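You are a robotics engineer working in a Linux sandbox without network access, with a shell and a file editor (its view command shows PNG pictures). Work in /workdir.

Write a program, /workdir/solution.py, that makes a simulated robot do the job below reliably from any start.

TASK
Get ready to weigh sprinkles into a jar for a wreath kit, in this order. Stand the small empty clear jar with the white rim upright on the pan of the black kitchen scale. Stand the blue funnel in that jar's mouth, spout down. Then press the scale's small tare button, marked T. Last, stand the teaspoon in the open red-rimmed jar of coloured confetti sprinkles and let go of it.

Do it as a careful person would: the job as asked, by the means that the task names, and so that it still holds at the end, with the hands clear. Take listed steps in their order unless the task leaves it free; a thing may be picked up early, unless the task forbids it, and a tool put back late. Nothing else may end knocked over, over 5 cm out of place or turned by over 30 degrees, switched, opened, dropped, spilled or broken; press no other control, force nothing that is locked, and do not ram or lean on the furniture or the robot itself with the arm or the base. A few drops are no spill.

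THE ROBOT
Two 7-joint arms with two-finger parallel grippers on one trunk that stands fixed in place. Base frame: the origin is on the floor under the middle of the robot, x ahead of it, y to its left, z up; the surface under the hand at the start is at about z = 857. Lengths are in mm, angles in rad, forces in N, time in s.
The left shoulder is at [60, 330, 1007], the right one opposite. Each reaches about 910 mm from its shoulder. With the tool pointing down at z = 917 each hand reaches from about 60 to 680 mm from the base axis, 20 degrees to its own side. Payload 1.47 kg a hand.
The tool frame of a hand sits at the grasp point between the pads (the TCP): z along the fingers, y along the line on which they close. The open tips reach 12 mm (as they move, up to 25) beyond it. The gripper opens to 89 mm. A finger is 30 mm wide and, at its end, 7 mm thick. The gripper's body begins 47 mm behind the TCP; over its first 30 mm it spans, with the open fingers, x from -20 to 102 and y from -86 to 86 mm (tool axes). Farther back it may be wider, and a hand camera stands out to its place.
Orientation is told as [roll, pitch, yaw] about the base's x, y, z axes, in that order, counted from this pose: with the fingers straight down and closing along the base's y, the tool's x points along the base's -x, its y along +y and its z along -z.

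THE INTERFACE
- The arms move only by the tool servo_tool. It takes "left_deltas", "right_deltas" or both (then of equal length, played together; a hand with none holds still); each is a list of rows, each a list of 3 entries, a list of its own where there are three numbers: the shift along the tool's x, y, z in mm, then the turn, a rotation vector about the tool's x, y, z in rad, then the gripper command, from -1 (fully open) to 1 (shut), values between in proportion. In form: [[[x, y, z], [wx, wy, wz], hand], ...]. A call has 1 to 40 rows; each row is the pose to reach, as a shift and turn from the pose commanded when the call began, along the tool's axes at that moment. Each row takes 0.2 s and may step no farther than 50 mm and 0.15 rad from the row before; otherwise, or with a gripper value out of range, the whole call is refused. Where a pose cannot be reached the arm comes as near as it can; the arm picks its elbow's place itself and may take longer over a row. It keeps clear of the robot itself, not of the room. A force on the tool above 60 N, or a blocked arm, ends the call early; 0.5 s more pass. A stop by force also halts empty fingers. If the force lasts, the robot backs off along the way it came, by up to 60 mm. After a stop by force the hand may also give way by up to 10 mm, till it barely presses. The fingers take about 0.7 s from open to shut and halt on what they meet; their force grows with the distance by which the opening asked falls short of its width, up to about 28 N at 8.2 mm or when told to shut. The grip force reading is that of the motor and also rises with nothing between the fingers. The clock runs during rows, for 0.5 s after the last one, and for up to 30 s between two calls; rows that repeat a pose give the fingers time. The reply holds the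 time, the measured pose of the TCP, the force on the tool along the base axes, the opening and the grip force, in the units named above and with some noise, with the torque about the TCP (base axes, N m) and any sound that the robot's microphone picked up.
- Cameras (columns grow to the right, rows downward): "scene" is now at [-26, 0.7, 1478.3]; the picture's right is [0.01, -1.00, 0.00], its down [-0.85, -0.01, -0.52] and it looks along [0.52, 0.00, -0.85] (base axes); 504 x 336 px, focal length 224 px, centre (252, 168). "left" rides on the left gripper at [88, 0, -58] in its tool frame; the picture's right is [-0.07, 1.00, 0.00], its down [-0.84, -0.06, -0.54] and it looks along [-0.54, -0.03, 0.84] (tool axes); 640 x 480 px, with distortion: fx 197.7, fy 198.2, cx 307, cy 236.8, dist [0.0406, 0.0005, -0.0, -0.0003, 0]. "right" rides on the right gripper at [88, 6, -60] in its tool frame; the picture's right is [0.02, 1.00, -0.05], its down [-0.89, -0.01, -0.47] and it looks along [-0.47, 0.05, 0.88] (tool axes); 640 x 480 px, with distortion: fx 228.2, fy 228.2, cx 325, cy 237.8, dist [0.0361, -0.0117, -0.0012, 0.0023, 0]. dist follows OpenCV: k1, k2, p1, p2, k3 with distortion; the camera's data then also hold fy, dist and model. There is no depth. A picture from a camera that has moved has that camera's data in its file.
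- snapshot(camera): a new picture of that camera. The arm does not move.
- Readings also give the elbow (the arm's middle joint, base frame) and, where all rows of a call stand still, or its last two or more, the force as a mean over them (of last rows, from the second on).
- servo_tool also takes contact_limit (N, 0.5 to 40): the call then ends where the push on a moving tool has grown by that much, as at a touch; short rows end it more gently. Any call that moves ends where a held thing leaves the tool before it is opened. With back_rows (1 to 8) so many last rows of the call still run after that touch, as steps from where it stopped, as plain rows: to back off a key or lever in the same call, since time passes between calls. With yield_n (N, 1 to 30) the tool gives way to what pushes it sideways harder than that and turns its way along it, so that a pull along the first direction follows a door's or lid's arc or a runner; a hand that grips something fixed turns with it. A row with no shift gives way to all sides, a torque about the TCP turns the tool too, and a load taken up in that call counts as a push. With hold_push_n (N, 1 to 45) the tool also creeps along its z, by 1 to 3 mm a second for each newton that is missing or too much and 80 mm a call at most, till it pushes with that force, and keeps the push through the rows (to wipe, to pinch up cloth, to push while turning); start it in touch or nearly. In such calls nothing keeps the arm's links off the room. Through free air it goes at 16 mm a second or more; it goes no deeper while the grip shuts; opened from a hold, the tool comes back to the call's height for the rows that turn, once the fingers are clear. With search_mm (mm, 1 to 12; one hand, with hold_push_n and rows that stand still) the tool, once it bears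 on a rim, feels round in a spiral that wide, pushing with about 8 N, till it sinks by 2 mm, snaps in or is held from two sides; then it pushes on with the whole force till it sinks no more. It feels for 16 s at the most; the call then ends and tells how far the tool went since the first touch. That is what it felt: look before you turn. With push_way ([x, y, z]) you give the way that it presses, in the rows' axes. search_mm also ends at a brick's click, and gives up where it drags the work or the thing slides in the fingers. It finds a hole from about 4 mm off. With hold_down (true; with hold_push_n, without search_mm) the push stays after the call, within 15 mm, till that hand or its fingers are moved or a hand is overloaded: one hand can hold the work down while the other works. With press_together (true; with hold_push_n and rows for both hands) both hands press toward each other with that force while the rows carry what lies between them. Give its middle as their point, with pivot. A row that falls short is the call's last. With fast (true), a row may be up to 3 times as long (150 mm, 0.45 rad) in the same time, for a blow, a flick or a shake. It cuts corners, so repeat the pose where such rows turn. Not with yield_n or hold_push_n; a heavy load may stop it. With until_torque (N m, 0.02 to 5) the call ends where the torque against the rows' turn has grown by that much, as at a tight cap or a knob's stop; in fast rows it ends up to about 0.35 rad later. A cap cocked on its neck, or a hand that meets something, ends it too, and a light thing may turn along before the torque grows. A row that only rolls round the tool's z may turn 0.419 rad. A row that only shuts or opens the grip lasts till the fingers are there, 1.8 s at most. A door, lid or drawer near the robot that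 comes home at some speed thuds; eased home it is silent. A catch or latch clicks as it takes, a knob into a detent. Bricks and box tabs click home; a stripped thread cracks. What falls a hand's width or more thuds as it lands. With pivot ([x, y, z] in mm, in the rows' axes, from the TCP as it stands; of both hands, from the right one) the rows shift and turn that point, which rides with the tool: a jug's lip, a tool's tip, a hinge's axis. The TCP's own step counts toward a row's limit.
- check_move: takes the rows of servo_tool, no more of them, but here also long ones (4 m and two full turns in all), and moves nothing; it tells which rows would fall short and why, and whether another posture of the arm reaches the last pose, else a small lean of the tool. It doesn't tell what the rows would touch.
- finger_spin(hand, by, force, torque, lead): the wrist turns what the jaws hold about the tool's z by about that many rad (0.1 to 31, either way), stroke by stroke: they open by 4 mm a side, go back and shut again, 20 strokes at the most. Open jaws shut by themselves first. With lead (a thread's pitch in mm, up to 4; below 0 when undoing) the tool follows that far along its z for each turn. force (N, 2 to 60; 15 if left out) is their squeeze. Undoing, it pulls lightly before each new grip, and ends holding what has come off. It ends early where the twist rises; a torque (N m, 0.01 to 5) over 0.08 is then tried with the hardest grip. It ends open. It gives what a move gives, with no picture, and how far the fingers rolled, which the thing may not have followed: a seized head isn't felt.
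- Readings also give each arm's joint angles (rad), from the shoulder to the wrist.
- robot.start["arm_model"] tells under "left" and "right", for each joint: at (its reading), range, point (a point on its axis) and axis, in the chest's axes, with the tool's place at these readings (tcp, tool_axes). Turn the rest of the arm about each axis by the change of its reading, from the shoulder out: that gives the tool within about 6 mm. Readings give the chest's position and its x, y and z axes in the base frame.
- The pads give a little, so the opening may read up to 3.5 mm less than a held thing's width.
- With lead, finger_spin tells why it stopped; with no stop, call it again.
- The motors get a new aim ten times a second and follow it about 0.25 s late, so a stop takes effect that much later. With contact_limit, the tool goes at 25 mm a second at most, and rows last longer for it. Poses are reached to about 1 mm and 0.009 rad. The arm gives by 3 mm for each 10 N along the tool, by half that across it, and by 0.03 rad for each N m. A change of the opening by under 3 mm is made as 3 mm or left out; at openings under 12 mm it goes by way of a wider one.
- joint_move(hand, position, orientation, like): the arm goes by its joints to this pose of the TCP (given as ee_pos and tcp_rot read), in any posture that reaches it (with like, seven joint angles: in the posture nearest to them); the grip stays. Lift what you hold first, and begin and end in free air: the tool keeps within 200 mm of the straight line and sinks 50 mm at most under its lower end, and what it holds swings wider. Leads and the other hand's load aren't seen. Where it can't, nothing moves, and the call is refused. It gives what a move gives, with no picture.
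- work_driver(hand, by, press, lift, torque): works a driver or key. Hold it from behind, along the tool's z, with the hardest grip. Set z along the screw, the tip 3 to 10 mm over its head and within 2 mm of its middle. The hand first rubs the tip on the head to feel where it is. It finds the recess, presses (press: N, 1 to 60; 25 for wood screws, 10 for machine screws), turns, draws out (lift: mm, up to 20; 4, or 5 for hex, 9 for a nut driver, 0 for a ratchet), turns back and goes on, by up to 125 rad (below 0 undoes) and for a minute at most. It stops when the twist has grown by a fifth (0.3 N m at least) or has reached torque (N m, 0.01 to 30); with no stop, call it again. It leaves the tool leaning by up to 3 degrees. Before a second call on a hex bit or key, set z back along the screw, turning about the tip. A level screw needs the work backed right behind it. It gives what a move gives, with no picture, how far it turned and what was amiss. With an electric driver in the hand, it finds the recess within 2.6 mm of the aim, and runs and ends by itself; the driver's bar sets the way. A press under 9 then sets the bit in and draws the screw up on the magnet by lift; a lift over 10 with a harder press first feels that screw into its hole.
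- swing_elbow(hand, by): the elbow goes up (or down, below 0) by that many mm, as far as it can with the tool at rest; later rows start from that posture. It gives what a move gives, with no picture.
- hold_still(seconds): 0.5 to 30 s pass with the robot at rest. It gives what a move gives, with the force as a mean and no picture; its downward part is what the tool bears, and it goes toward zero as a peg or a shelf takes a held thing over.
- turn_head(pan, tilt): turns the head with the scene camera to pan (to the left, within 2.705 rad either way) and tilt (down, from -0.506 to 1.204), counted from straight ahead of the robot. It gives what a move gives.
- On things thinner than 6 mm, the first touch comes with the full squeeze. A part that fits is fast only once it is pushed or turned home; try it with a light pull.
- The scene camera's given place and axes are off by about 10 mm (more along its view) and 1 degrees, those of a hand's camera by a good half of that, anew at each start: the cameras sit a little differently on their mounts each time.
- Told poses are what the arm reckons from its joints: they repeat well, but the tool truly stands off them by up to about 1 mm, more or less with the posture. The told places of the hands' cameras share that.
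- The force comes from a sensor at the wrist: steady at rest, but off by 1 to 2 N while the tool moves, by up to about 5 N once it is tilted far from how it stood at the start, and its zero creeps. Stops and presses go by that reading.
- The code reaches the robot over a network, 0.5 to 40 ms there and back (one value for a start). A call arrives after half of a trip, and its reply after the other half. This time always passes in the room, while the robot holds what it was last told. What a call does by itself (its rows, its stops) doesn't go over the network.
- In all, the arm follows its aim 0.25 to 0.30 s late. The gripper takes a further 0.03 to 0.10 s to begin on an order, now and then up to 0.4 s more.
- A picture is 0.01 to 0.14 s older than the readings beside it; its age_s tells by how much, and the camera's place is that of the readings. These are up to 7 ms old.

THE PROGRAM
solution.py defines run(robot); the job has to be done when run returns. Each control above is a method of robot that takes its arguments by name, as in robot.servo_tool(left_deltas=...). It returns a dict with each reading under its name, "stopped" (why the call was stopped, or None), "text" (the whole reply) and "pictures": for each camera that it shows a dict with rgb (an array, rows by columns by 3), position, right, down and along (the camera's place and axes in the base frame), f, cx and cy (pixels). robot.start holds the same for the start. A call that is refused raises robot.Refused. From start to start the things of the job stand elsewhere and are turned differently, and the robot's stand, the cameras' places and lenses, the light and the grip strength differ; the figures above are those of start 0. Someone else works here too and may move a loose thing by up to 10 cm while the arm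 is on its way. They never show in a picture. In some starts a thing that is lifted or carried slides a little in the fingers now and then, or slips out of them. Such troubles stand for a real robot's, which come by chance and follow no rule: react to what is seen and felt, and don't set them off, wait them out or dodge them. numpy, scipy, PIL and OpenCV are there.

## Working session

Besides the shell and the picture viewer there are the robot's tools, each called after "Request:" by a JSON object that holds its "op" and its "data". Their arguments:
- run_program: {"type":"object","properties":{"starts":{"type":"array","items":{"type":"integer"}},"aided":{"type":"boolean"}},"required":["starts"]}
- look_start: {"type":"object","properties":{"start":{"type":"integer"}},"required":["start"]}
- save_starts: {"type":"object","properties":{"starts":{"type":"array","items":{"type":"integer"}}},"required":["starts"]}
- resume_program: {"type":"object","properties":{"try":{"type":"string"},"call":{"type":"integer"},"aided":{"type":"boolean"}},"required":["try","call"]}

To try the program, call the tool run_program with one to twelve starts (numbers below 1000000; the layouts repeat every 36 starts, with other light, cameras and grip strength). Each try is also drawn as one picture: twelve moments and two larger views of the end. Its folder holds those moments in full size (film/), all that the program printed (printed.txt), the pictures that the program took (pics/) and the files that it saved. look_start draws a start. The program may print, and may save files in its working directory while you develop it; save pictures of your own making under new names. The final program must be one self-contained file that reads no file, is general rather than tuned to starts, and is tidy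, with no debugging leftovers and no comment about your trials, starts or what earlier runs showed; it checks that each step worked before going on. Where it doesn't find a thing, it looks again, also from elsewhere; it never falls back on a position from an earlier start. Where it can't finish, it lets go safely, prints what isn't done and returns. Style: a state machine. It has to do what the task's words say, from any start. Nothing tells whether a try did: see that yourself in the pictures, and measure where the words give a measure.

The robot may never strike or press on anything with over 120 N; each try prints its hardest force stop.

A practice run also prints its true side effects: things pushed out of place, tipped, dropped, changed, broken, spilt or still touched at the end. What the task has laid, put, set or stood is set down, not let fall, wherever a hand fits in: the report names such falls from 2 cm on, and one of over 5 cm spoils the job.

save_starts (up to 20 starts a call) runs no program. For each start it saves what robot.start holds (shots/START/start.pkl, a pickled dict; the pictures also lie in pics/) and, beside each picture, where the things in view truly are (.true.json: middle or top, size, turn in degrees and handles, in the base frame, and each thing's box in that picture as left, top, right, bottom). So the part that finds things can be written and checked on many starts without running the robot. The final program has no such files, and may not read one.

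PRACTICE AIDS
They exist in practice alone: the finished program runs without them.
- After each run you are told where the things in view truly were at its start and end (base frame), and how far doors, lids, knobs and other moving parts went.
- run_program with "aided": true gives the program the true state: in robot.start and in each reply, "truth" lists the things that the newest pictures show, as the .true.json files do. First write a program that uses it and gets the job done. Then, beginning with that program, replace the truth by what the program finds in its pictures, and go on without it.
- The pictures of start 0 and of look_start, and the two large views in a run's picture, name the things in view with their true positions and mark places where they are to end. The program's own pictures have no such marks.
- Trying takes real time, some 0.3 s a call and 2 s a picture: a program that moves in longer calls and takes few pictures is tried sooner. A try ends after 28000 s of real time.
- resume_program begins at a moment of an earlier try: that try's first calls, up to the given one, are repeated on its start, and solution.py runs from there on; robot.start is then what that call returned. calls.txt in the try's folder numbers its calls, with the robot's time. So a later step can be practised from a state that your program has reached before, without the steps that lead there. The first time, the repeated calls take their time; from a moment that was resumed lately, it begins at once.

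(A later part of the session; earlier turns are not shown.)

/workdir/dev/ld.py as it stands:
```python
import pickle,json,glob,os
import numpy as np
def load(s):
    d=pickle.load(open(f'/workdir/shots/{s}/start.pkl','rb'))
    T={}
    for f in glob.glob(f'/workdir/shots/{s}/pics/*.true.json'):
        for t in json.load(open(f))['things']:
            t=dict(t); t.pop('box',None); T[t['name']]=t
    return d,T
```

```bash
cd /workdir && cat dev/p8_job.py
```

```text
# ---------------------------------------------------------------- the job

class State(enum.Enum):
    SURVEY = enum.auto()
    TAKE_JAR = enum.auto()
    TAKE_TIPPED_JAR = enum.auto()
    RIGHT_JAR = enum.auto()
    PLACE_JAR = enum.auto()
    TAKE_FUNNEL = enum.auto()
    HAND_OVER = enum.auto()
    PLACE_FUNNEL = enum.auto()
    TARE = enum.auto()
    TAKE_SPOON = enum.auto()
    PLACE_SPOON = enum.auto()
    REVIEW = enum.auto()
    RECOVER = enum.auto()
    GIVE_UP = enum.auto()
    END = enum.auto()


# The steps in their order: the state that begins each, and its wording.
STEPS = {"jar": (State.TAKE_JAR, "stand the empty jar on the scale"),
         "funnel": (State.TAKE_FUNNEL, "stand the funnel in the jar"),
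         "tare": (State.TARE, "press the tare button"),
         "spoon": (State.TAKE_SPOON, "stand the teaspoon in the sprinkles")}
MOST_SETBACKS, MOST_REPEATS = 16, 5
TARE_FORCES = (16, 27, 40)
SPOON_GRIPS = ((36, 0), (26, 0), (16, 0), (7, 0), (0, 0), (7, 180), (18, 180))  # lean, roll
JAR_SPOT = np.array([-8.0, 28.0, 0.0])  # on the pan, a little away from the button


def lowest_edge(axes):
    """The middle of the lowest edge of the shut finger tips, as an offset from the TCP."""
    side = np.clip(-axes[2, :2] / 0.1, -1, 1)
    return axes @ [15 * side[0], 7 * side[1], 25]


def rim_pinches(funnel, offset=0.0):
    """The two tool poses that pinch the funnel's wall near its highest place, clear of the tab."""
    angle = wrap(bearing(funnel.R.T @ UP) + offset)
    outward = heading(np.copysign(max(abs(angle), 38 * DEG), angle))
    slope = FUNNEL_FLARE - 5 * DEG
    inward = np.cos(slope) * UP - np.sin(slope) * outward
    return [funnel @ Pose(54.5 * outward + 6 * UP, axes_from(inward, side * np.cross(UP, outward)))
            for side in (-1, 1)]


def spoon_routes(foot, grasp):
    """Ways for a spoon that is held like that: in sight of the jar, over it, just in, down."""
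    stages = ((40, 0, JAR_HEIGHT + 30), (8, 0, JAR_HEIGHT + 20), (8, 1, 45), (18, 4, 5))
    return [[spoon_over(foot, azimuth, tilt * DEG, [aside, 0, height]) @ grasp.inverse()
             for tilt, aside, height in stages] for azimuth in np.arange(0, 360, 20) * DEG]


class Job:
    """Each state is a method that does and checks one step and returns the next state."""

    def __init__(self, robot):
        self.bench = Bench(robot)
        self.surveyed = False
        self.done = set()
        self.presses = 0
        self.setbacks = []

    def run(self):
        state = State.SURVEY
        while state is not State.END:
            try:
                state = getattr(self, state.name.lower())()
            except (Setback, ValueError, cv2.error) as setback:
                state = self.after_setback(f"{state.name}: {setback}", State.RECOVER)

    def after_setback(self, what, state):
        """Goes on to the state, with more varied choices, unless too much has gone wrong."""
        print(what)
        self.bench.variety = min(0.25 * len(self.setbacks), 1.5)
        self.setbacks.append(what)
        hopeless = len(self.setbacks) > MOST_SETBACKS or self.setbacks.count(what) > MOST_REPEATS
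        return State.GIVE_UP if hopeless else state

    def next_step(self):
        return next((STEPS[step][0] for step in STEPS if step not in self.done), State.REVIEW)

    def finish(self, step, confirmed):
        """Notes the step as done; unless a picture confirms that, it is reviewed first."""
        self.done.add(step)
        return self.next_step() if confirmed else State.REVIEW

    # ---- handling

    def holder(self):
        return next((arm for arm in self.bench.arms if arm.load), None)

    @staticmethod
    def feel_way(arm, goal, what):
        if arm.slide(goal, step=5, contact_limit=5):
            raise Setback(f"the {arm.side} hand met something on its way to {what}")

    def seize(self, arm, name, widths, use):
        """Eases the fingers up to the thing, shuts them hard, and checks width and force."""
        arm.grip(widths[1], rows=4)
        arm.grip(0.0)
        if not widths[0] < arm.width < widths[1]:
            raise Setback(f"the fingers shut to {arm.width:.0f} mm, which is not the {name}")
        if arm.reading("finger_force") < 10:
            raise Setback(f"the grip on the {name} is weak")
        arm.load = Load(name, arm.pose.inverse() @ self.bench.things[name], widths, arm.pose, use)
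        return use

    def let_go(self, arm):
        load, arm.load = arm.load, None
        self.bench.things[load.name] = arm.pose @ load.grasp
        return load.name

    def release(self, arm, opening, retreat):
        self.let_go(arm)
        arm.grip(opening, rows=7)
        arm.move(arm.pose.backed(retreat), step=8)

    def set_down(self, arm):
        """Lowers what is between the fingers until it rests, and opens them."""
        self.bench.lose(self.let_go(arm))
        arm.command("hold_still", seconds=1.0)
        if arm.width > 2.5:
            arm.slide(Pose(at_height(arm.pose.p, self.bench.table + 15), arm.pose.R), step=2,
                      contact_limit=3)
            arm.grip(arm.width + 25, rows=7)

    def put_back(self, arm):
        """Sets the load down where it was taken, or else right under the hand."""
        with contextlib.suppress(Setback):
            self.bench.begin([Option(arm, [arm.load.taken_at.shifted(45 * UP)])])
        self.set_down(arm)
        self.bench.withdraw(arm)

    def clear_hands(self):
        """Gets rid of what has slipped, and takes the empty hands out of the way."""
        for arm in self.bench.arms:
            if arm.load and arm.load.slipped:
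                self.set_down(arm)
        for arm in sorted(self.bench.arms, key=lambda each: -each.pose.p[2]):
            if not arm.load:
                self.bench.withdraw(arm)

    # ---- checks

    def jar_on_pan(self, view):
        bench = self.bench
        sureness, jar = bench.sight("jar", view, bench.things["scale"].p)
        if sureness >= 1:
            bench.things["jar"] = jar
        return sureness >= 1 and bench.on_pan(jar.p, JAR_RADIUS)

    def funnel_in_jar(self, view):
        things = self.bench.things
        if "jar" not in things or not self.bench.on_pan(things["jar"].p):
            return False
        upright = Pose(things["jar"].p + (FUNNEL_LENGTH + 3) * UP, TOOL_DOWN)
        outline = Outline.around(view, upright)
        agreement, funnel = fit_funnel([outline], upright, (12.0, 0.25))
        offset, tilt = funnel.p - upright.p, angle_between(funnel.R[:, 2], -UP)
        if agreement < 0.65 or tilt > 35 * DEG or np.hypot(*offset[:2]) > 40 or abs(offset[2]) > 28:
            return False
        things["funnel"] = with_tab(outline, funnel)
        return True

    def steps_seen_on_scale(self):
        """Which of jar, funnel and tare hold, by as many looks at the scale as that takes."""
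        bench, holding, readings = self.bench, set(), []
        for view in bench.look_round(bench.pose_of("scale").apply(0.6 * DISPLAY), 380):
            if bench.update("scale", view) < np.inf:
                readings.append(display_reads_zero(view, bench.things["scale"]))
            if self.jar_on_pan(view):
                holding.add("jar")
            if self.funnel_in_jar(view):
                holding |= {"jar", "funnel"}
            if "funnel" in holding and self.presses and True in readings:
                holding.add("tare")
            if readings and self.done <= holding | {"spoon"}:
                return holding
        if not readings:
            bench.lose("scale")
            raise Setback("the scale is not seen where it was")
        if "funnel" in holding and False not in readings:  # glare on the display: go by the click
            holding |= self.done & {"tare"}
        return holding

    def spoon_in_sprinkles(self, view):
        """Whether a handle is seen to cross the jar's red rim and to lean out over it."""
        rim_seen = self.bench.update("sprinkles", view) < np.inf
        foot = self.bench.things["sprinkles"].p
        return rim_seen * rim_gap(view, foot) + handle_score(view, foot) / 2 > 0.52

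    def see_held_funnel(self, arm):
        view = arm.look()
        funnel = arm.pose @ arm.load.grasp
        agreement, funnel = fit_funnel([Outline.around(view, funnel)], funnel)
        if agreement < 0.65:
            raise Setback("the funnel is not seen in the hand")
        arm.load.grasp = arm.pose.inverse() @ funnel
        return view

    # ---- states

    def survey(self):
        """Calibrates both hand cameras on the cutting mat and finds the things."""
        bench, views = self.bench, {}
        for arm in (bench.right, bench.left):
            side, views[arm] = np.sign(arm.chain.shoulder[1]), []
            for x, y, azimuth, lean, distance in (
                    (590, side * 150, -15, 28, 330), (560, 75, -80, 10, 300),
                    (580, 75, -25, 50, 290), (560, 75, 60, 5, 300),
                    (340, side * 20, -45, 15, 330), (330, side * 320, 0, 0, 360)):
                target = np.array([x, y + 40 * bench.variety * bench.dice.normal(), bench.table])
                pose = viewpoint(target, side * azimuth * DEG, lean * DEG, distance)
                bench.begin([Option(arm, [pose])])
                views[arm].append(arm.look())
        errors, level = calibrate([views[arm][:4] for arm in bench.arms], bench.table)
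        bench.table = level - MAT_THICKNESS
        for arm, error in zip(bench.arms, errors):
            arm.mount_error, arm.cast = error, colour_cast(views[arm][:4], level)
        views = [view.corrected(arm.mount_error, arm.cast) for arm in views for view in views[arm]]
        bench.edge = table_edge(views, bench.table)
        for name in ("scale", "jar", "funnel", "sprinkles", "spoon"):
            sightings = [(*bench.sight(name, view), view.camera.p) for view in views]
            ranked = [(sureness - level_distance(pose.p, camera) / 1000, pose)
                      for sureness, pose, camera in sightings if sureness >= 1]
            if ranked:
                bench.things[name] = max(ranked, key=lambda entry: entry[0])[1]
        self.surveyed = True
        return self.next_step()

    def take_jar(self):
        bench = self.bench
        spot = bench.pose_of("scale").apply(JAR_SPOT)

        def options(jar):
            found = []
            for arm, lean, skew in itertools.product(bench.arms, (15, 24, 32, 40, 48, 56),
                                                     (-60, -30, 0, 30, 60)):
                grip, put = (Pose(foot + 34 * UP, leaning_tool(
                    bearing(foot - arm.chain.shoulder) + angle * DEG, lean * DEG))
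                    for foot, angle in ((jar.p, skew), (spot, 0)))
                route = [grip.backed(95), grip, grip.shifted(40 * UP), put.shifted(22 * UP), put]
                penalty = (abs(skew) / 100 + abs(lean - 32) / 30 + bench.cramped(grip, 80, "jar")
                           + level_distance(arm.pose.p, jar.p) / 1000)
                found.append(Option(arm, route, penalty, 80))
            return found

        try:
            arm, route = bench.close_in("jar", options, "jar")
        except Missing:
            return self.after_setback("TAKE_JAR: no standing jar is seen", State.TAKE_TIPPED_JAR)
        self.feel_way(arm, route[1], "the jar")
        return self.seize(arm, "jar", (44, 56), State.PLACE_JAR)

    def take_tipped_jar(self):
        """Takes a jar that has fallen over, if it can with the fingers leaning towards its foot."""
        bench = self.bench
        jar, options = bench.tipped_jar(), []
        for arm, end, lean in itertools.product(bench.arms, (-1, 1), (0, 30, 56)):
            axes = leaning_tool(bearing(end * jar.R[:, 2]), lean * DEG)
            grip = Pose(jar.apply(26 * UP), axes).backed(6)
            penalty = 5 * ((end, lean) != (-1, 56)) + bench.cramped(grip, 76, "jar")
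            options.append(Option(arm, [grip.shifted(70 * UP), grip], penalty, 76))
        option = bench.begin(options)
        self.feel_way(option.arm, option.route[1], "the jar")
        bench.things["jar"] = jar
        return self.seize(option.arm, "jar", (44, 56), State.RIGHT_JAR)

    def right_jar(self):
        """Stands the held jar on the mat, or else lays it down there for a better grip."""
        bench, arm = self.bench, self.holder()
        jar, options = arm.pose @ arm.load.grasp, []
        middle = jar.apply(JAR_RADIUS * UP)
        for aside, yaw, righting in itertools.product(
                (80, 160, 240), range(0, 360, 30), (swing(jar.R[:, 2], UP), np.eye(3))):
            spot = bench.edge.apply([310, aside, MAT_THICKNESS + JAR_RADIUS])
            rotation = turn(yaw * DEG * UP) @ righting
            put = arm.pose.turned(rotation, middle).shifted(spot - middle)
            axis = rotation @ jar.R[:, 2]
            penalty = (6 * abs(axis[0]) - 10 * axis[2] + turn_between(arm.pose, put) ** 2 / 2
                       + bench.cramped(put, 110, "jar"))
            route = [arm.pose, arm.pose.shifted(50 * UP), put.shifted(50 * UP), put]
            options.append(Option(arm, route, penalty, 76))
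        if not arm.slide(bench.carry(options).shifted(-12 * UP), step=2, contact_limit=3):
            raise Setback("the jar did not come to rest on the mat")
        self.release(arm, 76, 80)
        stands = bench.things["jar"].R[2, 2] > 0.7
        bench.lose("jar")
        if stands:
            return State.TAKE_JAR
        return self.after_setback("RIGHT_JAR: the jar needs a new grip", State.TAKE_TIPPED_JAR)

    def place_jar(self):
        """Carries the jar low and slowly, ready to stop at a touch, and sets it on the pan."""
        bench, arm = self.bench, self.holder()
        spot, foot = bench.pose_of("scale").apply(JAR_SPOT), (arm.pose @ arm.load.grasp).p
        lift = max(0, bench.carry_height(foot, spot, 60) - foot[2])
        arm.move(arm.pose.shifted(lift * UP), step=12)
        foot, options = (arm.pose @ arm.load.grasp).p, []
        for skew in range(-60, 61, 20):
            yaw = bearing(spot - arm.chain.shoulder) + skew * DEG - bearing(arm.pose.R[:, 2])
            put = arm.pose.turned(turn(yaw * UP), foot).shifted(spot - foot)
            route = [arm.pose, put.shifted((foot[2] - spot[2]) * UP), put]
            options.append(Option(arm, route, abs(skew) / 100))
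        put = bench.carry(options, contact_limit=4)
        if STILL < bench.update("scale", arm.look()) < np.inf:
            raise Setback("the scale is not where it was")
        if not arm.slide(put.shifted(-12 * UP), step=2, contact_limit=3):
            raise Setback("the jar did not come to rest on the pan")
        self.release(arm, 80, 100)
        view = arm.look()
        return self.finish("jar", bench.update("scale", view) < np.inf and self.jar_on_pan(view))

    def take_funnel(self):
        """Takes the funnel by its spout, or by its rim if it lies with its mouth in reach."""
        bench = self.bench

        def standing(funnel):
            for arm, azimuth in itertools.product(bench.arms, np.arange(-180, 180, 20) * DEG):
                grip = Pose(funnel.apply([0, 0, 106]), leaning_tool(azimuth, 42 * DEG))
                away = bearing(arm.chain.shoulder - bench.other(arm).chain.shoulder)
                yield Option(arm, [grip.backed(80), grip, grip.shifted(50 * UP)],
                             0.2 * wrap(azimuth - away) ** 2 + 2 * (arm is bench.left))

        def lying(funnel):
            for arm, offset in itertools.product(bench.arms, (-50, -25, 0, 25, 50)):
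                for pinch in rim_pinches(funnel, offset * DEG):
                    yield Option(arm, [pinch.backed(70), pinch, pinch.shifted(60 * UP)],
                                 abs(offset) / 25, 45)
            for arm, lean in itertools.product(bench.arms, (42, 50)):
                axes = leaning_tool(bearing(-funnel.R[:, 2]), lean * DEG)
                grip = Pose(funnel.apply([0, 0, 90]), axes).backed(17)
                yield Option(arm, [grip.shifted(70 * UP), grip, grip.shifted(60 * UP)],
                             lean / 15 + bench.cramped(grip, 45, "funnel"), 45)

        def options(funnel):
            return standing(funnel) if funnel.R[2, 2] > 0.7 else lying(funnel)

        arm, (_, grip, _) = bench.close_in("funnel", options, "funnel")
        arm.opening = min(arm.opening, 55)
        self.feel_way(arm, grip, "the funnel")
        if bench.things["funnel"].inverse().apply(grip.p)[2] > FUNNEL_NECK:
            return self.seize(arm, "funnel", (9, 24), State.HAND_OVER)
        return self.seize(arm, "funnel", (2.5, 16), State.PLACE_FUNNEL)

    def hand_over(self):
        """Well inside the table, one hand offers the funnel and the other takes it by the rim."""
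        bench, giver = self.bench, self.holder()
        taker, grasp = bench.other(giver), giver.load.grasp
        away = bearing(giver.chain.shoulder - taker.chain.shoulder)
        middle = (giver.pose @ grasp).apply(FUNNEL_MIDDLE)
        bend = np.arctan2(-grasp.R[0, 2], -grasp.R[2, 2])  # from the fingers' way to the mouth's
        offers, takes = [], []
        for inward, aside, skew in itertools.product((125, 180), range(120, 331, 70), (-20, 0, 20)):
            spot = bench.edge.apply([inward, aside * np.sin(away), 0])
            spot[2] = max(bench.table + 110, bench.carry_height(middle, spot, 90) + 70)
            axes = leaning_tool(away + (skew + 180 * (bend > 0)) * DEG,
                                np.copysign(98 * DEG, bend) - bend)
            offer = Pose(spot - axes @ grasp.apply(FUNNEL_MIDDLE), axes)
            lifted = giver.pose.shifted((spot[2] - middle[2]) * UP)
            penalty = abs(aside - 200) / 120 - inward / 35 + spot[2] / 50
            offers.append(Option(giver, [giver.pose, lifted, offer, offer.backed(70)], penalty, 50))
            pinch = max(rim_pinches(offer @ grasp), key=lambda pose: pose.R[0, 0])
            takes.append(Option(taker, [pinch.backed(70), pinch], opening=45))
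        costs = bench.rate(offers, from_here=True) + bench.rate(takes)
        if not np.isfinite(costs).any():
            raise Setback("there is no room to hand the funnel over")
        offer, take = offers[np.argmin(costs)], takes[np.argmin(costs)]
        giver.move(offer.route[1], step=12)
        giver.move(offer.route[2], step=20, turn_step=0.09)
        bench.go_to(take)
        funnel = giver.pose @ grasp
        outlines = [Outline.around(arm.look(), funnel) for arm in (giver, taker)]
        agreement, funnel = fit_funnel(outlines, funnel)
        if agreement < 0.6:
            raise Setback("the funnel is not seen in the hand that offers it")
        funnel = bench.things["funnel"] = with_tab(outlines[0], funnel)
        giver.load.grasp = giver.pose.inverse() @ funnel
        pinch = max(rim_pinches(funnel), key=lambda pose: pose.R[:, 0] @ taker.pose.R[:, 0])
        taker.move(pinch.backed(45))
        self.feel_way(taker, pinch, "the funnel's rim")
        state = self.seize(taker, "funnel", (2.5, 16), State.PLACE_FUNNEL)
        self.release(giver, 50, 70)
        bench.park(giver)
        return state

    def place_funnel(self):
        bench, arm = self.bench, self.holder()

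        def upright(tip_height):
            funnel = arm.pose @ arm.load.grasp
            tip = funnel.apply(FUNNEL_TIP)
            return arm.pose.turned(swing(funnel.R[:, 2], -UP), tip).shifted(
                bench.things["jar"].p + tip_height * UP - tip)

        self.see_held_funnel(arm)
        foot, middle = bench.things["jar"].p, arm.load.grasp.apply(FUNNEL_MIDDLE)
        spot = arm.pose.apply(middle)
        options = []
        for skew, pull in itertools.product(range(-105, 106, 15), (0, 50, 100)):
            nearer = spot + pull * heading(bearing(arm.chain.shoulder - spot))
            lift = max(0, bench.carry_height(spot, nearer, 100) + 95 - spot[2])
            hover = upright(JAR_HEIGHT + 22)
            yaw = bearing(foot - arm.chain.shoulder) + skew * DEG - bearing(hover.R[:, 2])
            hover = hover.turned(turn(yaw * UP), foot)
            righted = hover.shifted(at_height(nearer - hover.apply(middle), 0))
            route = [arm.pose, arm.pose.shifted(lift * UP), righted, hover, hover.shifted(-80 * UP)]
            options.append(Option(arm, route, (abs(skew) + pull / 2 + lift) / 100, 30))
        bench.carry(options, "jar")
        for _ in range(5):
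            if not self.jar_on_pan(self.see_held_funnel(arm)):
                raise Setback("the jar is not seen on the pan under the funnel")
            tip = (arm.pose @ arm.load.grasp).apply(FUNNEL_TIP)
            if level_distance(tip, bench.things["jar"].p) < 4:
                break
            arm.move(upright(JAR_HEIGHT + 22), step=8, turn_step=0.04)
        if arm.slide(upright(JAR_HEIGHT - 18), step=3, contact_limit=3):
            raise Setback("the spout met the jar's rim")
        self.see_held_funnel(arm)
        arm.move(upright(JAR_HEIGHT - 22), step=3)
        arm.slide(upright(-4), step=2, contact_limit=3)
        self.see_held_funnel(arm)
        if (arm.pose @ arm.load.grasp).apply(FUNNEL_TIP)[2] > foot[2] + 16:
            raise Setback("the spout did not go down into the jar")
        self.release(arm, 30, 70)
        return self.finish("funnel", self.funnel_in_jar(arm.look()))

    def tare(self):
        """Presses the button with shut fingers that lean clear of the funnel, harder each time."""
        bench = self.bench

        def options(scale):
            button, found = scale.apply(BUTTON), []
            inward = bearing(scale.apply(JAR_SPOT) - button)
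            for arm, skew, lean, roll in itertools.product(
                    bench.arms, range(-120, 121, 30), (9, 18, 30, 42), (0, 90, 180, 270)):
                axes = leaning_tool(inward + skew * DEG, lean * DEG) @ turn(roll * DEG * UP)
                press = Pose(button - lowest_edge(axes), axes)
                headroom = min(press.apply(Chain.HAND[:, :3])[:, 2] - Chain.HAND[:, 3]) - button[2]
                hides_display = axes[:, 0] @ scale.R[:, 0] > 0.6
                found.append(Option(arm, [press.shifted(60 * UP), press],
                                    lean / 20 + max(0, 45 - headroom) / 10 + hides_display, 0.0))
            return found

        arm, (hover, press) = bench.close_in("scale", options)
        force = TARE_FORCES[min(self.presses, len(TARE_FORCES) - 1)]
        arm.move(press.shifted(9 * UP), step=12)
        self.presses += 1
        arm.slide(press.shifted(-(6 + 1.2 * force) * UP), step=1, contact_limit=force)
        clicked = "click" in bench.link.readings["text"]
        arm.move(hover, step=12)
        zeroed = display_reads_zero(arm.look(), bench.things["scale"])
        if clicked or zeroed:
            return self.finish("tare", clicked and zeroed)
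        if self.presses >= len(TARE_FORCES):
            raise Setback("the button does not click")
        return State.TARE

    def take_spoon(self):
        """Takes the handle with the fingers leaning towards the bowl, just over the table."""
        bench = self.bench
        foot = bench.pose_of("sprinkles").p

        def options(spoon):
            for arm, (lean, roll) in itertools.product(bench.arms, SPOON_GRIPS):
                axes = leaning_tool(bearing(spoon.R[:, 0]), lean * DEG) @ turn(roll * DEG * UP)
                grip = Pose(spoon.apply([-21, 0, 0]) - lowest_edge(axes), axes)
                later = [Option(arm, route, opening=35)
                         for route in spoon_routes(foot, grip.inverse() @ spoon)[::2]]
                penalty = (abs(lean - 26) / 12 + bench.cramped(grip, 28, "spoon")
                           + bench.rate(later, "sprinkles", "spoon").min())
                yield Option(arm, [grip.shifted(80 * UP), grip], penalty, 40)

        arm, (_, grip) = bench.close_in("spoon", options)
        arm.opening = 28
        arm.move(grip.shifted(14 * UP), step=12)
        if not arm.slide(grip.shifted(-8 * UP), step=1, contact_limit=3):
            raise Setback("the fingers did not find the table beside the spoon")
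        arm.move(arm.pose.shifted(1.5 * UP))
        return self.seize(arm, "spoon", (3, 14), State.PLACE_SPOON)

    def place_spoon(self):
        """Carries the spoon to the sprinkles, straight if the arm can, and lowers it into them."""
        bench, arm = self.bench, self.holder()

        def tip_height():
            return (arm.pose @ arm.load.grasp).apply(SPOON_TIP)[2] - bench.table

        def options(jar, *lead_in):
            return [Option(arm, [*lead_in, *route], turn_between(arm.pose, route[0]), 35)
                    for route in spoon_routes(jar.p, arm.load.grasp)]

        arm.move(arm.pose.shifted(max(0, JAR_HEIGHT + 30 - tip_height()) * UP), step=12)
        straight = options(bench.pose_of("sprinkles"), arm.pose)
        costs = bench.rate(straight, from_here=True)
        if costs.min() < 6:
            bench.park(bench.other(arm))
            arm.move(straight[np.argmin(costs)].route[1], step=20)
        _, (_, hover, entered, down) = bench.close_in("sprinkles", options)
        arm.move(hover, turn_step=0.08)
        if arm.slide(entered, step=3, contact_limit=3):
            raise Setback("the spoon met the jar's rim")
        if STILL < bench.update("sprinkles", arm.look()) < np.inf:
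            raise Setback("the jar of sprinkles is not where it was")
        arm.slide(down, step=1.5, contact_limit=2.5)
        if tip_height() > 24:
            raise Setback("the spoon did not go down into the sprinkles")
        self.release(arm, 30, 60)
        return self.finish("spoon", confirmed=False)

    def review(self):
        """Looks from several sides at what has been set up, and notes which steps hold."""
        bench, holding = self.bench, self.steps_seen_on_scale()
        if self.presses:
            views = bench.look_round(bench.pose_of("sprinkles").p + JAR_HEIGHT * UP, 225)
            if any(map(self.spoon_in_sprinkles, views if "spoon" in self.done else [next(views)])):
                holding.add("spoon")
        undone, self.done = sorted(self.done - holding), holding
        for step in undone:
            bench.lose(step)
        if undone:
            return self.after_setback(f"REVIEW: to do again: {', '.join(undone)}", self.next_step())
        if holding != STEPS.keys():
            return self.next_step()
        for arm in bench.arms:
            bench.park(arm)
        return State.END

    def recover(self):
        """Goes on with what is still held, or puts it back and looks at how things stand."""
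        bench, arm = self.bench, self.holder()
        if bench.last_choice and not (arm and arm.load.slipped):
            bench.bad_choices.append(bench.last_choice)
        self.clear_hands()
        arm = self.holder()
        if arm and arm.load.retries:
            arm.load.retries -= 1
            return arm.load.use
        if arm:
            self.put_back(arm)
        return State.REVIEW if self.surveyed else State.SURVEY

    def give_up(self):
        with contextlib.suppress(Setback):
            self.clear_hands()
        if self.holder():
            with contextlib.suppress(Setback):
                self.put_back(self.holder())
        for step, (_, wording) in STEPS.items():
            if step not in self.done:
                print(f"Not done: {wording}.")
        return State.END


def run(robot):
    Job(robot).run()
```

```bash
cd /workdir && cat dev/p5_find.py dev/p7_bench.py; cat dev/env.py dev/ends.py
```

```text
# ---------------------------------------------------------------- finding flat patterns

class Pattern:
    """Probes in a thing's own axes: at each, a feature is stronger than at two points beside it.

    The probes come in parts, and a match is as good as its weakest part.
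    """

    def __init__(self, parts, feature, contrast, pitch, turns=1):
        self.parts, self.feature, self.contrast = parts, feature, contrast
        self.pitch, self.turns = pitch, turns
        self.probes = np.concatenate(parts)

    def image(self, view, distance, sharpness):
        """The feature, smoothed to suit the distance, and NaN where the hand is in the way."""
        per_mm = view.matrix[0, 0] / distance
        image = blur(self.feature(view.rgb) / self.contrast, max(0.4, sharpness * per_mm))
        return np.where(view.unhidden() > 0, image, np.nan).astype(np.float32)

    @staticmethod
    def evidence(on, one, other):
        return cv2.patchNaNs(np.clip(on - np.maximum(one, other), -0.5, 1), 0)

    def search(self, view, centre, reach, allowed):
        """Score (up to 1) and pose of the best match at an allowed place on the centre's level."""
        height = float(np.median(self.probes[..., 2]))
        margin = int(np.abs(self.probes[..., :2]).max() * 1.42 / self.pitch) + 2
        inner = Sheet(centre, reach, self.pitch)
        outer = Sheet(centre + height * UP, (inner.size // 2 + margin + 0.5) * self.pitch,
                      self.pitch)
        image = self.image(view, view.camera.p[2] - outer.centre[2], 0.45 * self.pitch)
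        flat = view.sample(image, outer.points(), np.nan)
        barred = ~allowed(inner.points())

        def scores(part):
            corners = np.rint(part[..., :2] / self.pitch).astype(int) + margin
            return sum(self.evidence(*(flat[y:y + inner.size, x:x + inner.size] for x, y in probe))
                       for probe in corners) / len(part)

        best = (-np.inf, None)
        for yaw in np.linspace(0, 2 * np.pi, self.turns, endpoint=False):
            rotation = turn(yaw * UP)
            weakest = np.min([scores(part @ rotation.T) for part in self.parts], axis=0)
            _, top, _, pixel = cv2.minMaxLoc(weakest - barred)
            if top > best[0]:
                best = (top, Pose(inner.to_room(pixel), rotation))
        return best

    def score(self, view, image, pose):
        return min(float(self.evidence(*view.sample(image, pose.apply(part), np.nan).T).mean())
                   for part in self.parts)

    def refine(self, view, pose):
        """Score and pose of the best match close to a pose, on the same level."""
        image = self.image(view, np.linalg.norm(view.camera.p - pose.p), 0.5)

        def moved(change):
            return Pose(pose.p + [change[0], change[1], 0], turn(change[2] / 60 * UP) @ pose.R)

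        def misfit(change):
            on, one, other = view.sample(image, moved(change).apply(self.probes), np.nan).T
            return -np.nansum(np.arcsinh(on - one) + np.arcsinh(on - other))

        simplex = np.vstack([np.zeros(3), 1.5 * np.eye(3)])
        change = optimize.minimize(misfit, np.zeros(3), method="Nelder-Mead",
                                   options={"initial_simplex": simplex, "xatol": 0.05}).x
        return self.score(view, image, moved(change)), moved(change)


def brightness(rgb):
    return np.log(grey(rgb) + 8)


def not_black(rgb):
    return np.minimum(brightness(rgb[..., 2:]), np.log(0.55 * MAT_GREY))


def redness(rgb):
    colour = rgb.astype(np.float32) + 8
    return np.log(colour[..., 0] / np.maximum(colour[..., 1], colour[..., 2]))


def unless_red(rgb, feature):
    return np.where(blur((redness(rgb) > 0.35).astype(np.float32), 4) > 0.35, np.nan, feature)


def whiteness(rgb):
    return unless_red(rgb, np.maximum(brightness(rgb[..., 1:]), np.log(0.4 * MAT_GREY)))


def sheen(rgb):
    """Steel is lighter or warmer than the green table; the mat and what is blue count as table."""
    red, green, blue = np.moveaxis(rgb.astype(np.float32) + 8, -1, 0)
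    patches, _ = ndimage.label(grey(rgb) > 0.54 * MAT_GREY)
    mat = (patches > 0) & (np.bincount(patches.ravel())[patches] > 5000)
    steel = 0.6 * brightness(rgb) + 2.5 * np.log(red / green)
    return unless_red(rgb, np.where(mat | (blur(blue / red, 1) > 1.15), 2.1, steel))


def circle(radius, z, count=32):
    angles = np.linspace(0, 2 * np.pi, count, endpoint=False)
    return np.column_stack([radius * np.cos(angles), radius * np.sin(angles), np.full(count, z)])


def rim_probes():
    return np.stack([circle(radius, RIM_HEIGHT) for radius in (22.5, 18.0, 27.0)], 1)


def edge_probes(centre, half_size, step, counts):
    """Probes along a rectangle that is brighter inside, or outside where step is below 0."""
    probes = []
    for axis, side in itertools.product((0, 1), (-1, 1)):
        normal, along = side * np.eye(3)[axis], np.eye(3)[1 - axis]
        for share in np.linspace(-0.75, 0.75, counts[axis]):
            edge = centre + half_size[axis] * normal + share * half_size[1 - axis] * along
            probes.append([edge - step * normal, edge + step * normal, edge + step * normal])
    return np.array(probes)


def line_probes(points, offsets):
    points, offsets = np.array(points, float), np.array(offsets, float)
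    return np.stack([points, points + offsets, points - offsets], 1)


def scale_probes():
    """Two parts: the scale's outline, and its display, logo and button."""
    logo = [[x, 90, 0] for x in np.linspace(-18, 18, 6)]
    return [edge_probes(np.zeros(3), SCALE_HALF + 4, -11, (6, 5)),
            np.concatenate([edge_probes(DISPLAY, DISPLAY_HALF, 4.5, (3, 6)),
                            line_probes(logo, [0, 10, 0]),
                            line_probes([BUTTON] * 2, [[9, 0, 0], [0, 9, 0]])])]


def spoon_probes():
    """Three parts: along the spoon's handle, round its bowl and at its ends."""
    def point(x, y):
        return [x, y, np.interp(x, *SPOON_PROFILE)]

    stations = [(x, np.interp(x, (-70, 20), (8.5, 6.5))) for x in np.linspace(-65, 17, 18)]
    stations += zip(np.linspace(-62, 10, 12), itertools.cycle((11, 14, 17, 20)))
    handle = [[point(x, 0), point(x, aside), point(x, -aside)] for x, aside in stations]
    bowl = [[point(47 + (19 + out) * np.cos(angle), (10.5 + out) * np.sin(angle))
             for out in (0, 9, 12)] for angle in np.linspace(-2.5, 2.5, 16)]
    ends = [[point(x, 0), point(-76, 0), point(-80, 0)] for x in (-66, -62)]
    ends += [[point(x, y), point(76, y), point(80, y)] for x in (50, 56, 62) for y in (-4, 4)]
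    return [np.array(part) for part in (handle, bowl, ends)]


WHITE_RIM = Pattern([rim_probes()], whiteness, 0.08, 1.0)
RED_RIM = Pattern([rim_probes()], redness, 0.25, 1.5)
SCALE_TOP = Pattern(scale_probes(), not_black, 0.35, 3.0, 90)
SCALE_DISPLAY = Pattern([edge_probes(DISPLAY, DISPLAY_HALF, 1.4, (6, 12))], brightness, 0.5, 1.0)
SPOON = Pattern(spoon_probes(), sheen, 0.25, 2.0, 90)
HANDLE = Pattern([SPOON.probes[:12]], sheen, 0.25, 2.0)


def arch_scores(view, image, centres, yaw):
    """How well (up to 1) the lit upper half of a white rim on its edge fits at each centre."""
    ring = circle(22.5, 0, 30)
    arch = ring[ring[:, 0] > 0] @ axes_from(heading(yaw), UP).T
    points = centres[:, None] + arch
    aside = 4.5 * unit(np.cross(np.cross(heading(yaw), arch), points - view.camera.p))
    samples = (view.sample(image, points + side * aside, np.nan) for side in (0, 1, -1))
    return Pattern.evidence(*samples).mean(1)


def haze_score(view, jar):
    """How clearly (up to 1) what lies behind a clear jar at that pose turns towards mid grey."""
    axis, sight = jar.R[:, 2], unit(jar.p - view.camera.p)
    across = unit(np.cross(axis, sight))
    bulge = np.cross(across, axis) * np.copysign(1, axis @ sight)
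    rays = [np.cos(angle) * bulge + np.sin(angle) * across for angle in np.linspace(-0.9, 0.9, 8)]
    edge = [(JAR_RADIUS * ray, -axis) for ray in rays]
    edge += [(z * axis + side * JAR_RADIUS * across, side * across)
             for z in np.linspace(4, 36, 8) for side in (-1, 1)]
    probes = [[jar.p + point + step * outward for step in (-3, 3)] for point, outward in edge]
    inside, outside = view.sample(blur(grey(view.rgb), 0.6), probes).T - MAT_GREY / 2
    fading = np.clip((outside - inside) * np.sign(outside) / 0.3, -abs(outside), abs(outside))
    return float(fading.sum() / (np.abs(outside).sum() + 50))


def find_tipped_jar(views, near, allowed):
    """Score (up to 1) and pose of a clear jar that all views show lying near a point."""
    images = [WHITE_RIM.image(view, view.camera.p[2] - near[2], 0.5) / 1.5 for view in views]
    ridges = [cv2.morphologyEx(np.nan_to_num(image), cv2.MORPH_TOPHAT, disc(4)) for image in images]
    tops = np.vstack([view.on_level(np.argwhere(ridge > 1)[:, ::-1], near[2] + JAR_RADIUS + 22.5)
                      for view, ridge in zip(views, ridges)])
    centres = tops[(np.linalg.norm(tops - near, axis=1) < 200) & allowed(tops)] - 22.5 * UP
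    centres = centres[::len(centres) // 4000 + 1]
    best = (0.0, None)
    for yaw in np.arange(0, 180, 4) * DEG if len(centres) else ():
        scores = np.mean([arch_scores(*seen, centres, yaw) for seen in zip(views, images)], axis=0)
        for k, side in itertools.product(np.argsort(-scores)[:5], (-1, 1)):
            jar = Pose(centres[k], axes_from(side * heading(yaw), UP)).backed(RIM_HEIGHT)
            score = (2 * scores[k] + np.mean([haze_score(view, jar) for view in views])) / 3
            best = max(best, (score, jar), key=lambda found: found[0])
    return best


def spoon_over(foot, azimuth, tilt, tip):
    """A spoon, bowl down and tilted, with its tip at a place in a jar's turned axes."""
    facing = turn(azimuth * UP)
    axes = facing @ turn([0, 90 * DEG - tilt, 0])
    return Pose(foot + facing @ tip - axes @ SPOON_TIP, axes)


def handle_score(view, foot):
    """How well (up to 1) a light or dark streak fits a handle that leans out of the jar there."""
    spoons = [spoon_over(foot, azimuth * DEG, tilt * DEG, [18, aside, 2])
              for azimuth in range(0, 360, 4) for tilt in (28, 33, 38) for aside in (-5, 0, 5)]
    image = HANDLE.image(view, view.camera.p[2] - foot[2] - 90, 0.7)
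    return max(HANDLE.score(view, shade, spoon) for shade in (image, -image) for spoon in spoons)


def rim_gap(view, foot):
    """How deep (up to about 1) the deepest narrow gap in the red rim of the jar there is."""
    red = np.where(view.unhidden() > 0, view.rgb[..., 0] - view.rgb[..., 1].astype(float), np.nan)
    rings = np.stack([foot + circle(radius, RIM_HEIGHT, 120) for radius in (21.5, 22.5, 23.5)])
    rim = ndimage.gaussian_filter1d(view.sample(red, rings, np.nan).mean(0), 0.8, mode="wrap")
    dips = np.nan_to_num(np.minimum(np.roll(rim, 7), np.roll(rim, -7)) - rim)
    return float(dips.max() / max(10, np.median(np.nan_to_num(rim))))


def display_reads_zero(view, scale):
    """Whether the display is down to a single digit; None if it is hidden or in a glare."""
    x, y = np.meshgrid(np.arange(-27, 27.1, 0.5), np.arange(-9, 9.1, 0.5))
    points = scale.apply(DISPLAY + np.dstack([x, y, 0 * x]))
    shade = view.sample(grey(view.rgb), points)
    ink = 1 - shade / np.percentile(shade, 80)
    frame = view.sample(grey(view.rgb), scale.apply(edge_probes(DISPLAY, DISPLAY_HALF, 4, (3, 9))))
    if (view.sample(view.unhidden(), points).min() < 255 or (ink > 0.3).mean() > 0.45
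            or frame[:, 1].max() > 0.8 * np.median(shade)):
        return None
    columns = np.sort(ink, axis=0)[-6:].mean(0)
    written = x[0][columns > 0.55 * columns.max()]
    return bool(written.max() - written.min() < 34)


# ---------------------------------------------------------------- moving and looking about

@dataclass
class Option:
    """One way to do a step: an arm, the poses it goes through, and how much it is disliked."""
    arm: Arm
    route: list
    penalty: float = 0.0
    opening: float = FULL_OPENING
    posture: np.ndarray = None


def viewpoint(target, azimuth, lean, distance):
    """The tool pose from which the hand camera faces the target."""
    axes = leaning_tool(azimuth, lean)
    sight = np.array([88.0, 0.0, -58.0]) + distance * np.array([-0.5, 0.0, 0.866])
    return Pose(target - axes @ sight, axes)


def displacement(name, before, after):
    """How far a thing has moved, leaving out turns that don't show."""
    marks = {"jar": [[0, 0, 0], JAR_HEIGHT * UP], "sprinkles": [[0, 0, 0]],
             "funnel": [[0, 0, 0], FUNNEL_TIP]}.get(name, [[-60, 0, 0], [60, 0, 0]])
    return float(np.linalg.norm(after.apply(marks) - before.apply(marks), axis=1).max())


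class Bench:
    """Both arms and what is known of the table and the things on it."""

    # Patterns to search and to refine with, height of the thing's origin, least score.
    LOOKS = {"jar": (WHITE_RIM, WHITE_RIM, MAT_THICKNESS, 0.5),
             "sprinkles": (RED_RIM, RED_RIM, 0.0, 0.5),
             "scale": (SCALE_TOP, SCALE_DISPLAY, MAT_THICKNESS + SCALE_HEIGHT, 0.55),
             "spoon": (SPOON, SPOON, 0.0, 0.6)}
    BEYOND_DOUBT = 1.15  # a score so many times the least one ends a search
    # Upright cylinders that cover each thing: a point of it, the radius, the rise over the point.
    BULK = {"jar": [([0, 0, 30], 28, 30)],
            "sprinkles": [([0, 0, 30], 28, 30)],
            "spoon": [([-55, 0, 0], 15, 4), ([0, 0, 0], 15, 12), ([48, 0, 0], 22, 14)],
            "scale": [([x, y, 0], 48, 2) for x in (-44, 44) for y in (-70, -24, 24, 70)],
            "funnel": [(point, 20, 5) for point in [*circle(45, 0, 12), [62, 0, 0]]]
            + [([0, 0, z], radius, 8) for z, radius in ((0, 40), (30, 40), (65, 25), (120, 10))]}
    SEARCH_SPOTS = ((340, 60), (340, 340), (600, 280), (620, 0), (600, -260), (330, -330))

    def __init__(self, robot):
        self.link = Link(robot)
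        self.left, self.right = self.arms = [Arm(self.link, side) for side in ("left", "right")]
        self.table = 857.0
        self.edge = None
        self.things = {}
        self.last_places = {}
        self.last_choice = None
        self.bad_choices = []
        self.variety = 0.0
        self.dice = np.random.default_rng(0)
        self.parking = {}
        for arm in self.arms:
            spot = np.array([350, np.sign(arm.chain.shoulder[1]) * 510, self.table + 300])
            pose = Pose(spot, leaning_tool(0, 5 * DEG))
            posture = arm.chain.solve([pose], arm.chain.seeds(pose)[1:2])[0][0]
            self.parking[arm] = Option(arm, [pose], posture=posture)

    def other(self, arm):
        return self.right if arm is self.left else self.left

    def on_table(self, points):
        inward, aside, _ = np.moveaxis(self.edge.inverse().apply(points), -1, 0)
        return (inward > 0) & (inward < 680) & (np.abs(aside) < 660)

    def on_pan(self, point, margin=0.0):
        offset = self.things["scale"].inverse().apply(point) - PAN
        return bool((np.abs(offset[:2]) < PAN_HALF - margin).all() and offset[2] > -9)

    def off_scale(self, points):
        """How far points lie outside the scale's outline, seen from above."""
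        if "scale" not in self.things:
            return np.inf
        return (np.abs(self.things["scale"].inverse().apply(points)[..., :2]) - SCALE_HALF).max(-1)

    # ---- planning

    def posts(self, *ignored):
        held = [arm.load.name for arm in self.arms if arm.load]
        return [(pose.apply(point), radius, pose.apply(point)[2] + rise)
                for name, pose in self.things.items() if name not in (*ignored, *held)
                for point, radius, rise in self.BULK[name]]

    def room(self, arm, *ignored):
        parked = self.parking[self.other(arm)]
        (centres,), radii = parked.arm.chain.spheres(parked.posture[None])
        upper_arm = np.linspace(parked.arm.chain.shoulder, centres[0], 5, endpoint=False)
        shoulders = [(each.chain.shoulder, 70, each.chain.shoulder[2] + 70) for each in self.arms]
        return Room(self.table, self.posts(*ignored) + shoulders,
                    np.vstack([upper_arm, centres]), np.concatenate([np.full(5, 80), radii]))

    def cramped(self, grip, opening, name):
        """A penalty for fingers that come near other things than the one they take."""
        corners = [[x, side * (opening / 2 + thickness), z] for x in (-15, 15) for side in (-1, 1)
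                   for z, thickness in ((18, 8), (-25, 16))]
        return max(0.0, 10 - post_distance(grip.apply(corners), self.posts(name)).min())

    def carry_height(self, start, end, radius):
        """The level that clears all things beside the straight way from start to end."""
        line = np.linspace(start, end, 25)
        tops = [top for centre, size, top in self.posts()
                if np.linalg.norm((line - centre)[:, :2], axis=1).min() < size + radius]
        return max([self.table, *tops]) + 25

    def dislike(self, option):
        """The option's penalty, raised for each time that one like it has not worked out."""
        end = option.route[-1]
        repeats = sum(bad.arm is option.arm and level_distance(bad.route[-1].p, end.p) < 40
                      and turn_between(bad.route[-1], end) < 0.4 for bad in self.bad_choices)
        return option.penalty + 1.5 * repeats + self.variety * self.dice.random()

    def rate(self, options, *ignored, from_here=False):
        """The cost of each option; each is also given the posture to begin it in."""
        costs = np.full(len(options), np.inf)
        for arm in self.arms:
            own = [k for k, option in enumerate(options) if option.arm is arm]
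            if own:
                costs[own], postures = rate_routes(
                    arm.chain, [options[k].route for k in own], options[0].opening,
                    self.room(arm, *ignored), arm.posture, from_here)
                for k, posture in zip(own, postures):
                    options[k].posture = posture
        return costs + [self.dislike(option) for option in options]

    def choose(self, options, *ignored, from_here=False):
        costs = self.rate(options, *ignored, from_here=from_here)
        if not np.isfinite(costs).any():
            raise NoWay("no clear way to do the step is in reach")
        self.last_choice = options[int(np.argmin(costs))]
        return self.last_choice

    # ---- moving

    def overhead(self, arm, pose, posture):
        """A pose and posture over the given ones, high enough to swing about in."""
        height = max(pose.p[2], self.table + (290 if arm.load else 235))
        inward = heading(bearing(arm.chain.shoulder - pose.p))
        poses = [Pose(at_height(pose.p, height) + pull * inward, pose.R)
                 for pull in (0, 30, 60, 100, 150)]
        postures, exact = arm.chain.solve(poses, [posture] * len(poses))
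        ways = np.linspace(posture, postures, 11)[1:]
        gaps = self.room(arm).clearance(*arm.chain.spheres(np.vstack(ways))).reshape(len(ways), -1)
        crowding = np.maximum(0, 20 - gaps[-1]) / 4 + np.maximum(0, 10 - gaps.min(0))
        best = np.argmin(arm.chain.strain(postures) + crowding + 1e3 * ~exact + range(len(poses)))
        return poses[best], postures[best]

    def swing_over(self, arm, pose, posture, splits=2):
        """Goes by the joints; in two halves where the robot finds no way in one."""
        try:
            arm.swing_to(pose, posture)
        except NoWay:
            if not splits:
                raise
            halfway = (arm.posture + posture) / 2
            (place,), (axes,), _, _ = arm.chain.forward(halfway[None])
            self.swing_over(arm, *self.overhead(arm, Pose(place, axes), halfway), splits - 1)
            self.swing_over(arm, pose, posture, splits - 1)

    def go_to(self, option):
        """Brings the option's arm to the start of its route, straight if that is close by."""
        arm, goal = option.arm, option.route[0]
        postures = np.linspace(arm.posture, option.posture, 8)
        room = self.room(arm)
        if (np.abs(option.posture - arm.posture).max() > 0.5
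                or room.clearance(*arm.chain.spheres(postures, option.opening)).min() < 0
                or room.clearance(np.linspace(arm.pose.p, goal.p, 10), 30.0) < 0):
            pose, _ = self.overhead(arm, arm.pose, arm.posture)
            if pose.p[2] > arm.pose.p[2] + 5:
                arm.move(pose)
            self.swing_over(arm, *self.overhead(arm, goal, option.posture))
        if not arm.load and arm.opening != option.opening:
            arm.grip(option.opening)
        if (np.linalg.norm(arm.pose.p - goal.p) > 2
                or np.abs(option.posture - arm.posture).max() > 0.02):
            arm.move(goal)

    def park(self, arm):
        if np.linalg.norm(arm.pose.p - self.parking[arm].route[0].p) > 20:
            self.go_to(self.parking[arm])

    def withdraw(self, arm):
        """Frees an empty hand from whatever it has met, and parks it."""
        if arm.width > arm.opening + 2.5:
            arm.grip(min(arm.width + 20, FULL_OPENING), rows=5)
        if arm.pose.p[2] < self.table + 200:
            arm.slide(arm.pose.backed(50), step=8)
        self.park(arm)

    def begin(self, options, *ignored):
        """Picks the best option, parks the other arm and goes to the start of the route."""
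        option = self.choose(options, *ignored)
        self.park(self.other(option.arm))
        self.go_to(option)
        return option

    def carry(self, options, *ignored, **guard):
        """Carries a load along a route, or else by the joints; returns the pose left to go to."""
        try:
            option = self.choose(options, *ignored, from_here=True)
        except NoWay:
            endings = [replace(option, route=option.route[-2:]) for option in options]
            option = self.begin(endings, *ignored)
        else:
            for pose in option.route[1:-1]:
                option.arm.move(pose, step=20, turn_step=0.09, **guard)
        return option.route[-1]

    # ---- looking

    def look_down(self, target, distance, sideways=0.0):
        """A picture of the target from above, taken by a free hand."""
        options = [Option(arm, [viewpoint(target, bearing(target - arm.chain.shoulder) + sideways
                                          + skew * DEG, lean * DEG, distance)],
                          abs(lean - (10 if sideways else 25)) / 40 + abs(skew) / 100
                          + level_distance(arm.pose.p, target) / 1000)
                   for arm in self.arms if not arm.load
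                   for lean in (-10, 10, 25, 45) for skew in (-40, 0, 40)]
        return self.begin(options).arm.look()

    def look_round(self, target, distance):
        """Pictures of the target from three sides, each taken only when it is asked for."""
        return (self.look_down(target, distance, sideways * DEG) for sideways in (0, 60, -60))

    def sight(self, name, view, near=None):
        """How surely the view shows the thing (1 and more is sure), and its pose."""
        centre, reach = (view.camera.p, 300.0) if near is None else (near, 130.0)
        if name == "funnel":
            agreement, pose = find_funnel(view, self.table, self.on_table)
            return agreement / 0.7, pose
        if name == "spoon":
            view = view.table_only(self.edge)
        rough, fine, height, least = self.LOOKS[name]
        score, pose = rough.search(
            view, at_height(centre, self.table + height), reach,
            lambda spots: self.on_table(spots) & (name == "scale" or self.off_scale(spots) > 24))
        if name == "jar" and "scale" in self.things:
            raised_score, raised = rough.search(view, self.things["scale"].p, 140.0,
                                                lambda points: self.off_scale(points) < 0)
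            if raised_score > score - 0.15:
                score, pose = raised_score, raised
        fine_score, pose = fine.refine(view, pose)
        return min(score, fine_score) / least, pose

    def update(self, name, view):
        """Finds the thing near where it was; returns how far it is from there, or infinity."""
        before = self.things[name]
        if name == "scale":
            score, pose = SCALE_DISPLAY.refine(view, before)
            if score > 0.55 and level_distance(pose.apply(DISPLAY), before.apply(DISPLAY)) < 5:
                return 0.0
        sureness, pose = self.sight(name, view, before.p)
        if sureness < 1:
            return np.inf
        self.things[name] = pose
        return displacement(name, before, pose)

    def lose(self, name):
        if name in self.things:
            self.last_places[name] = self.things.pop(name).p

    def search_spots(self, name):
        """Where to look for a lost thing: where it was, then all over the table."""
        spots = self.SEARCH_SPOTS
        if name in self.last_places:
            near = self.last_places[name]
            spots = sorted([near, *spots], key=lambda spot: level_distance(spot, near))
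        return [at_height(spot, self.table) for spot in spots]

    def pose_of(self, name):
        """The thing's pose; if it is lost, it is looked for."""
        if name in self.things:
            return self.things[name]
        spots = self.search_spots(name)
        sweeps = [[(spots[0], 290, sideways * DEG) for sideways in (0, 60)]
                  + [(spot, 340, 0.0) for spot in spots[1:]],
                  [(spot, 300, -60 * DEG) for spot in spots]]
        for sweep in sweeps:
            best = (0.0, None)
            for look in sweep:
                best = max(best, self.sight(name, self.look_down(*look)), key=lambda seen: seen[0])
                if best[0] > self.BEYOND_DOUBT:
                    break
            if best[0] >= 1:
                self.things[name] = best[1]
                return best[1]
        raise Missing(f"the {name} is nowhere to be seen")

    def tipped_jar(self):
        """Looks for the empty jar on its side, on the mat or on the scale; returns its pose."""
        grounds = ((self.table + MAT_THICKNESS, self.on_table),
                   (self.pose_of("scale").p[2], lambda points: self.off_scale(points) < 20))
        for spot in self.search_spots("jar"):
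            views = list(self.look_round(spot, 290))
            score, pose = max((find_tipped_jar(views, at_height(spot, level), allowed)
                               for level, allowed in grounds), key=lambda found: found[0])
            if score > 0.58:
                return pose
        raise Missing("the jar is not seen lying anywhere either")

    def close_in(self, name, options_for, *ignored):
        """Goes before the thing until a look shows it in place; returns arm and fitted route."""
        seen_from_elsewhere = False
        for _ in range(5):
            before = self.pose_of(name)
            try:
                option = self.begin(list(options_for(before)), *ignored)
            except NoWay:
                self.lose(name)
                raise
            moved = self.update(name, option.arm.look())
            if moved < STILL or (moved == np.inf and seen_from_elsewhere):
                after = self.things[name]
                rotation = after.R @ before.R.T if name == "spoon" else np.eye(3)
                return option.arm, [pose.turned(rotation, before.p).shifted(after.p - before.p)
                                    for pose in option.route]
            if moved == np.inf:
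                self.lose(name)
                seen_from_elsewhere = displacement(name, before, self.pose_of(name)) < STILL
        raise Setback(f"the {name} does not stay where it is seen")
import sys,time,pickle,glob,json; sys.path.insert(0,'/workdir/dev')
for _f in sorted(glob.glob('/workdir/dev/p[0-9]*.py')): exec(compile(open(_f).read(),_f,'exec'))
np.set_printoptions(precision=1,suppress=True,linewidth=170)
from ld import load
def getlog(run): return pickle.load(open(f'/workdir/runs/{run}/log.pkl','rb'))
def mkview(e,m=None,cast=None): return View(e['picture'],e['mount'] if m is None else m,Pose(e['p'],e['R']),e['width'],e.get('cast',1.0) if cast is None else cast)
def truth(e): return {t['name']:t for t in e['truth'] or []}
def show(ims,out='/workdir/pics/a.png',cols=3,w=None):
    ims=[np.dstack([i]*3) if i.ndim==2 else i for i in ims]
    ims=[np.clip(i,0,255).astype(np.uint8) for i in ims]
    if w: ims=[cv2.resize(i,(w,int(i.shape[0]*w/i.shape[1])),interpolation=cv2.INTER_AREA if w<i.shape[1] else cv2.INTER_CUBIC) for i in ims]
    h=max(i.shape[0] for i in ims); w=max(i.shape[1] for i in ims)
    o=np.zeros((h*((len(ims)+cols-1)//cols),w*cols,3),np.uint8)
    for k,i in enumerate(ims): o[k//cols*h:k//cols*h+i.shape[0],k%cols*w:k%cols*w+i.shape[1]]=i
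    cv2.imwrite(out,o[...,::-1])
# crops of the last pictures of scale and sprinkles in unaided runs
exec(open('/workdir/dev/env.py').read())
ims=[]
for run in sum([sorted(glob.glob(f'/workdir/runs/{a}*')) for a in sys.argv[1:]],[]):
    fs=sorted(glob.glob(run+'/pics/*.png'))[::-1]; got=[]
    for k,f in enumerate(fs):
        j=json.load(open(f[:-3]+'json')); j['rgb']=cv2.imread(f)[...,::-1]; v=View(j)
        r=int(j['f']*(0.45 if k==0 else 0.36)); cx,cy=int(j['cx']),int(j['cy']); s=np.s_[cy-r:cy+r,cx-r:cx+r]
        if k==0 or (blue_mask(v)[s].mean()>0.08 and j['position'][2]>1180):
            got.append(cv2.resize(v.rgb[s],(240,240),interpolation=cv2.INTER_CUBIC))
        if len(got)==2: break
    im=np.hstack(got[::-1]); cv2.putText(im,run.split('start')[-1],(2,18),0,.7,(255,255,0),2); ims.append(im)
show(ims,cols=3)
```

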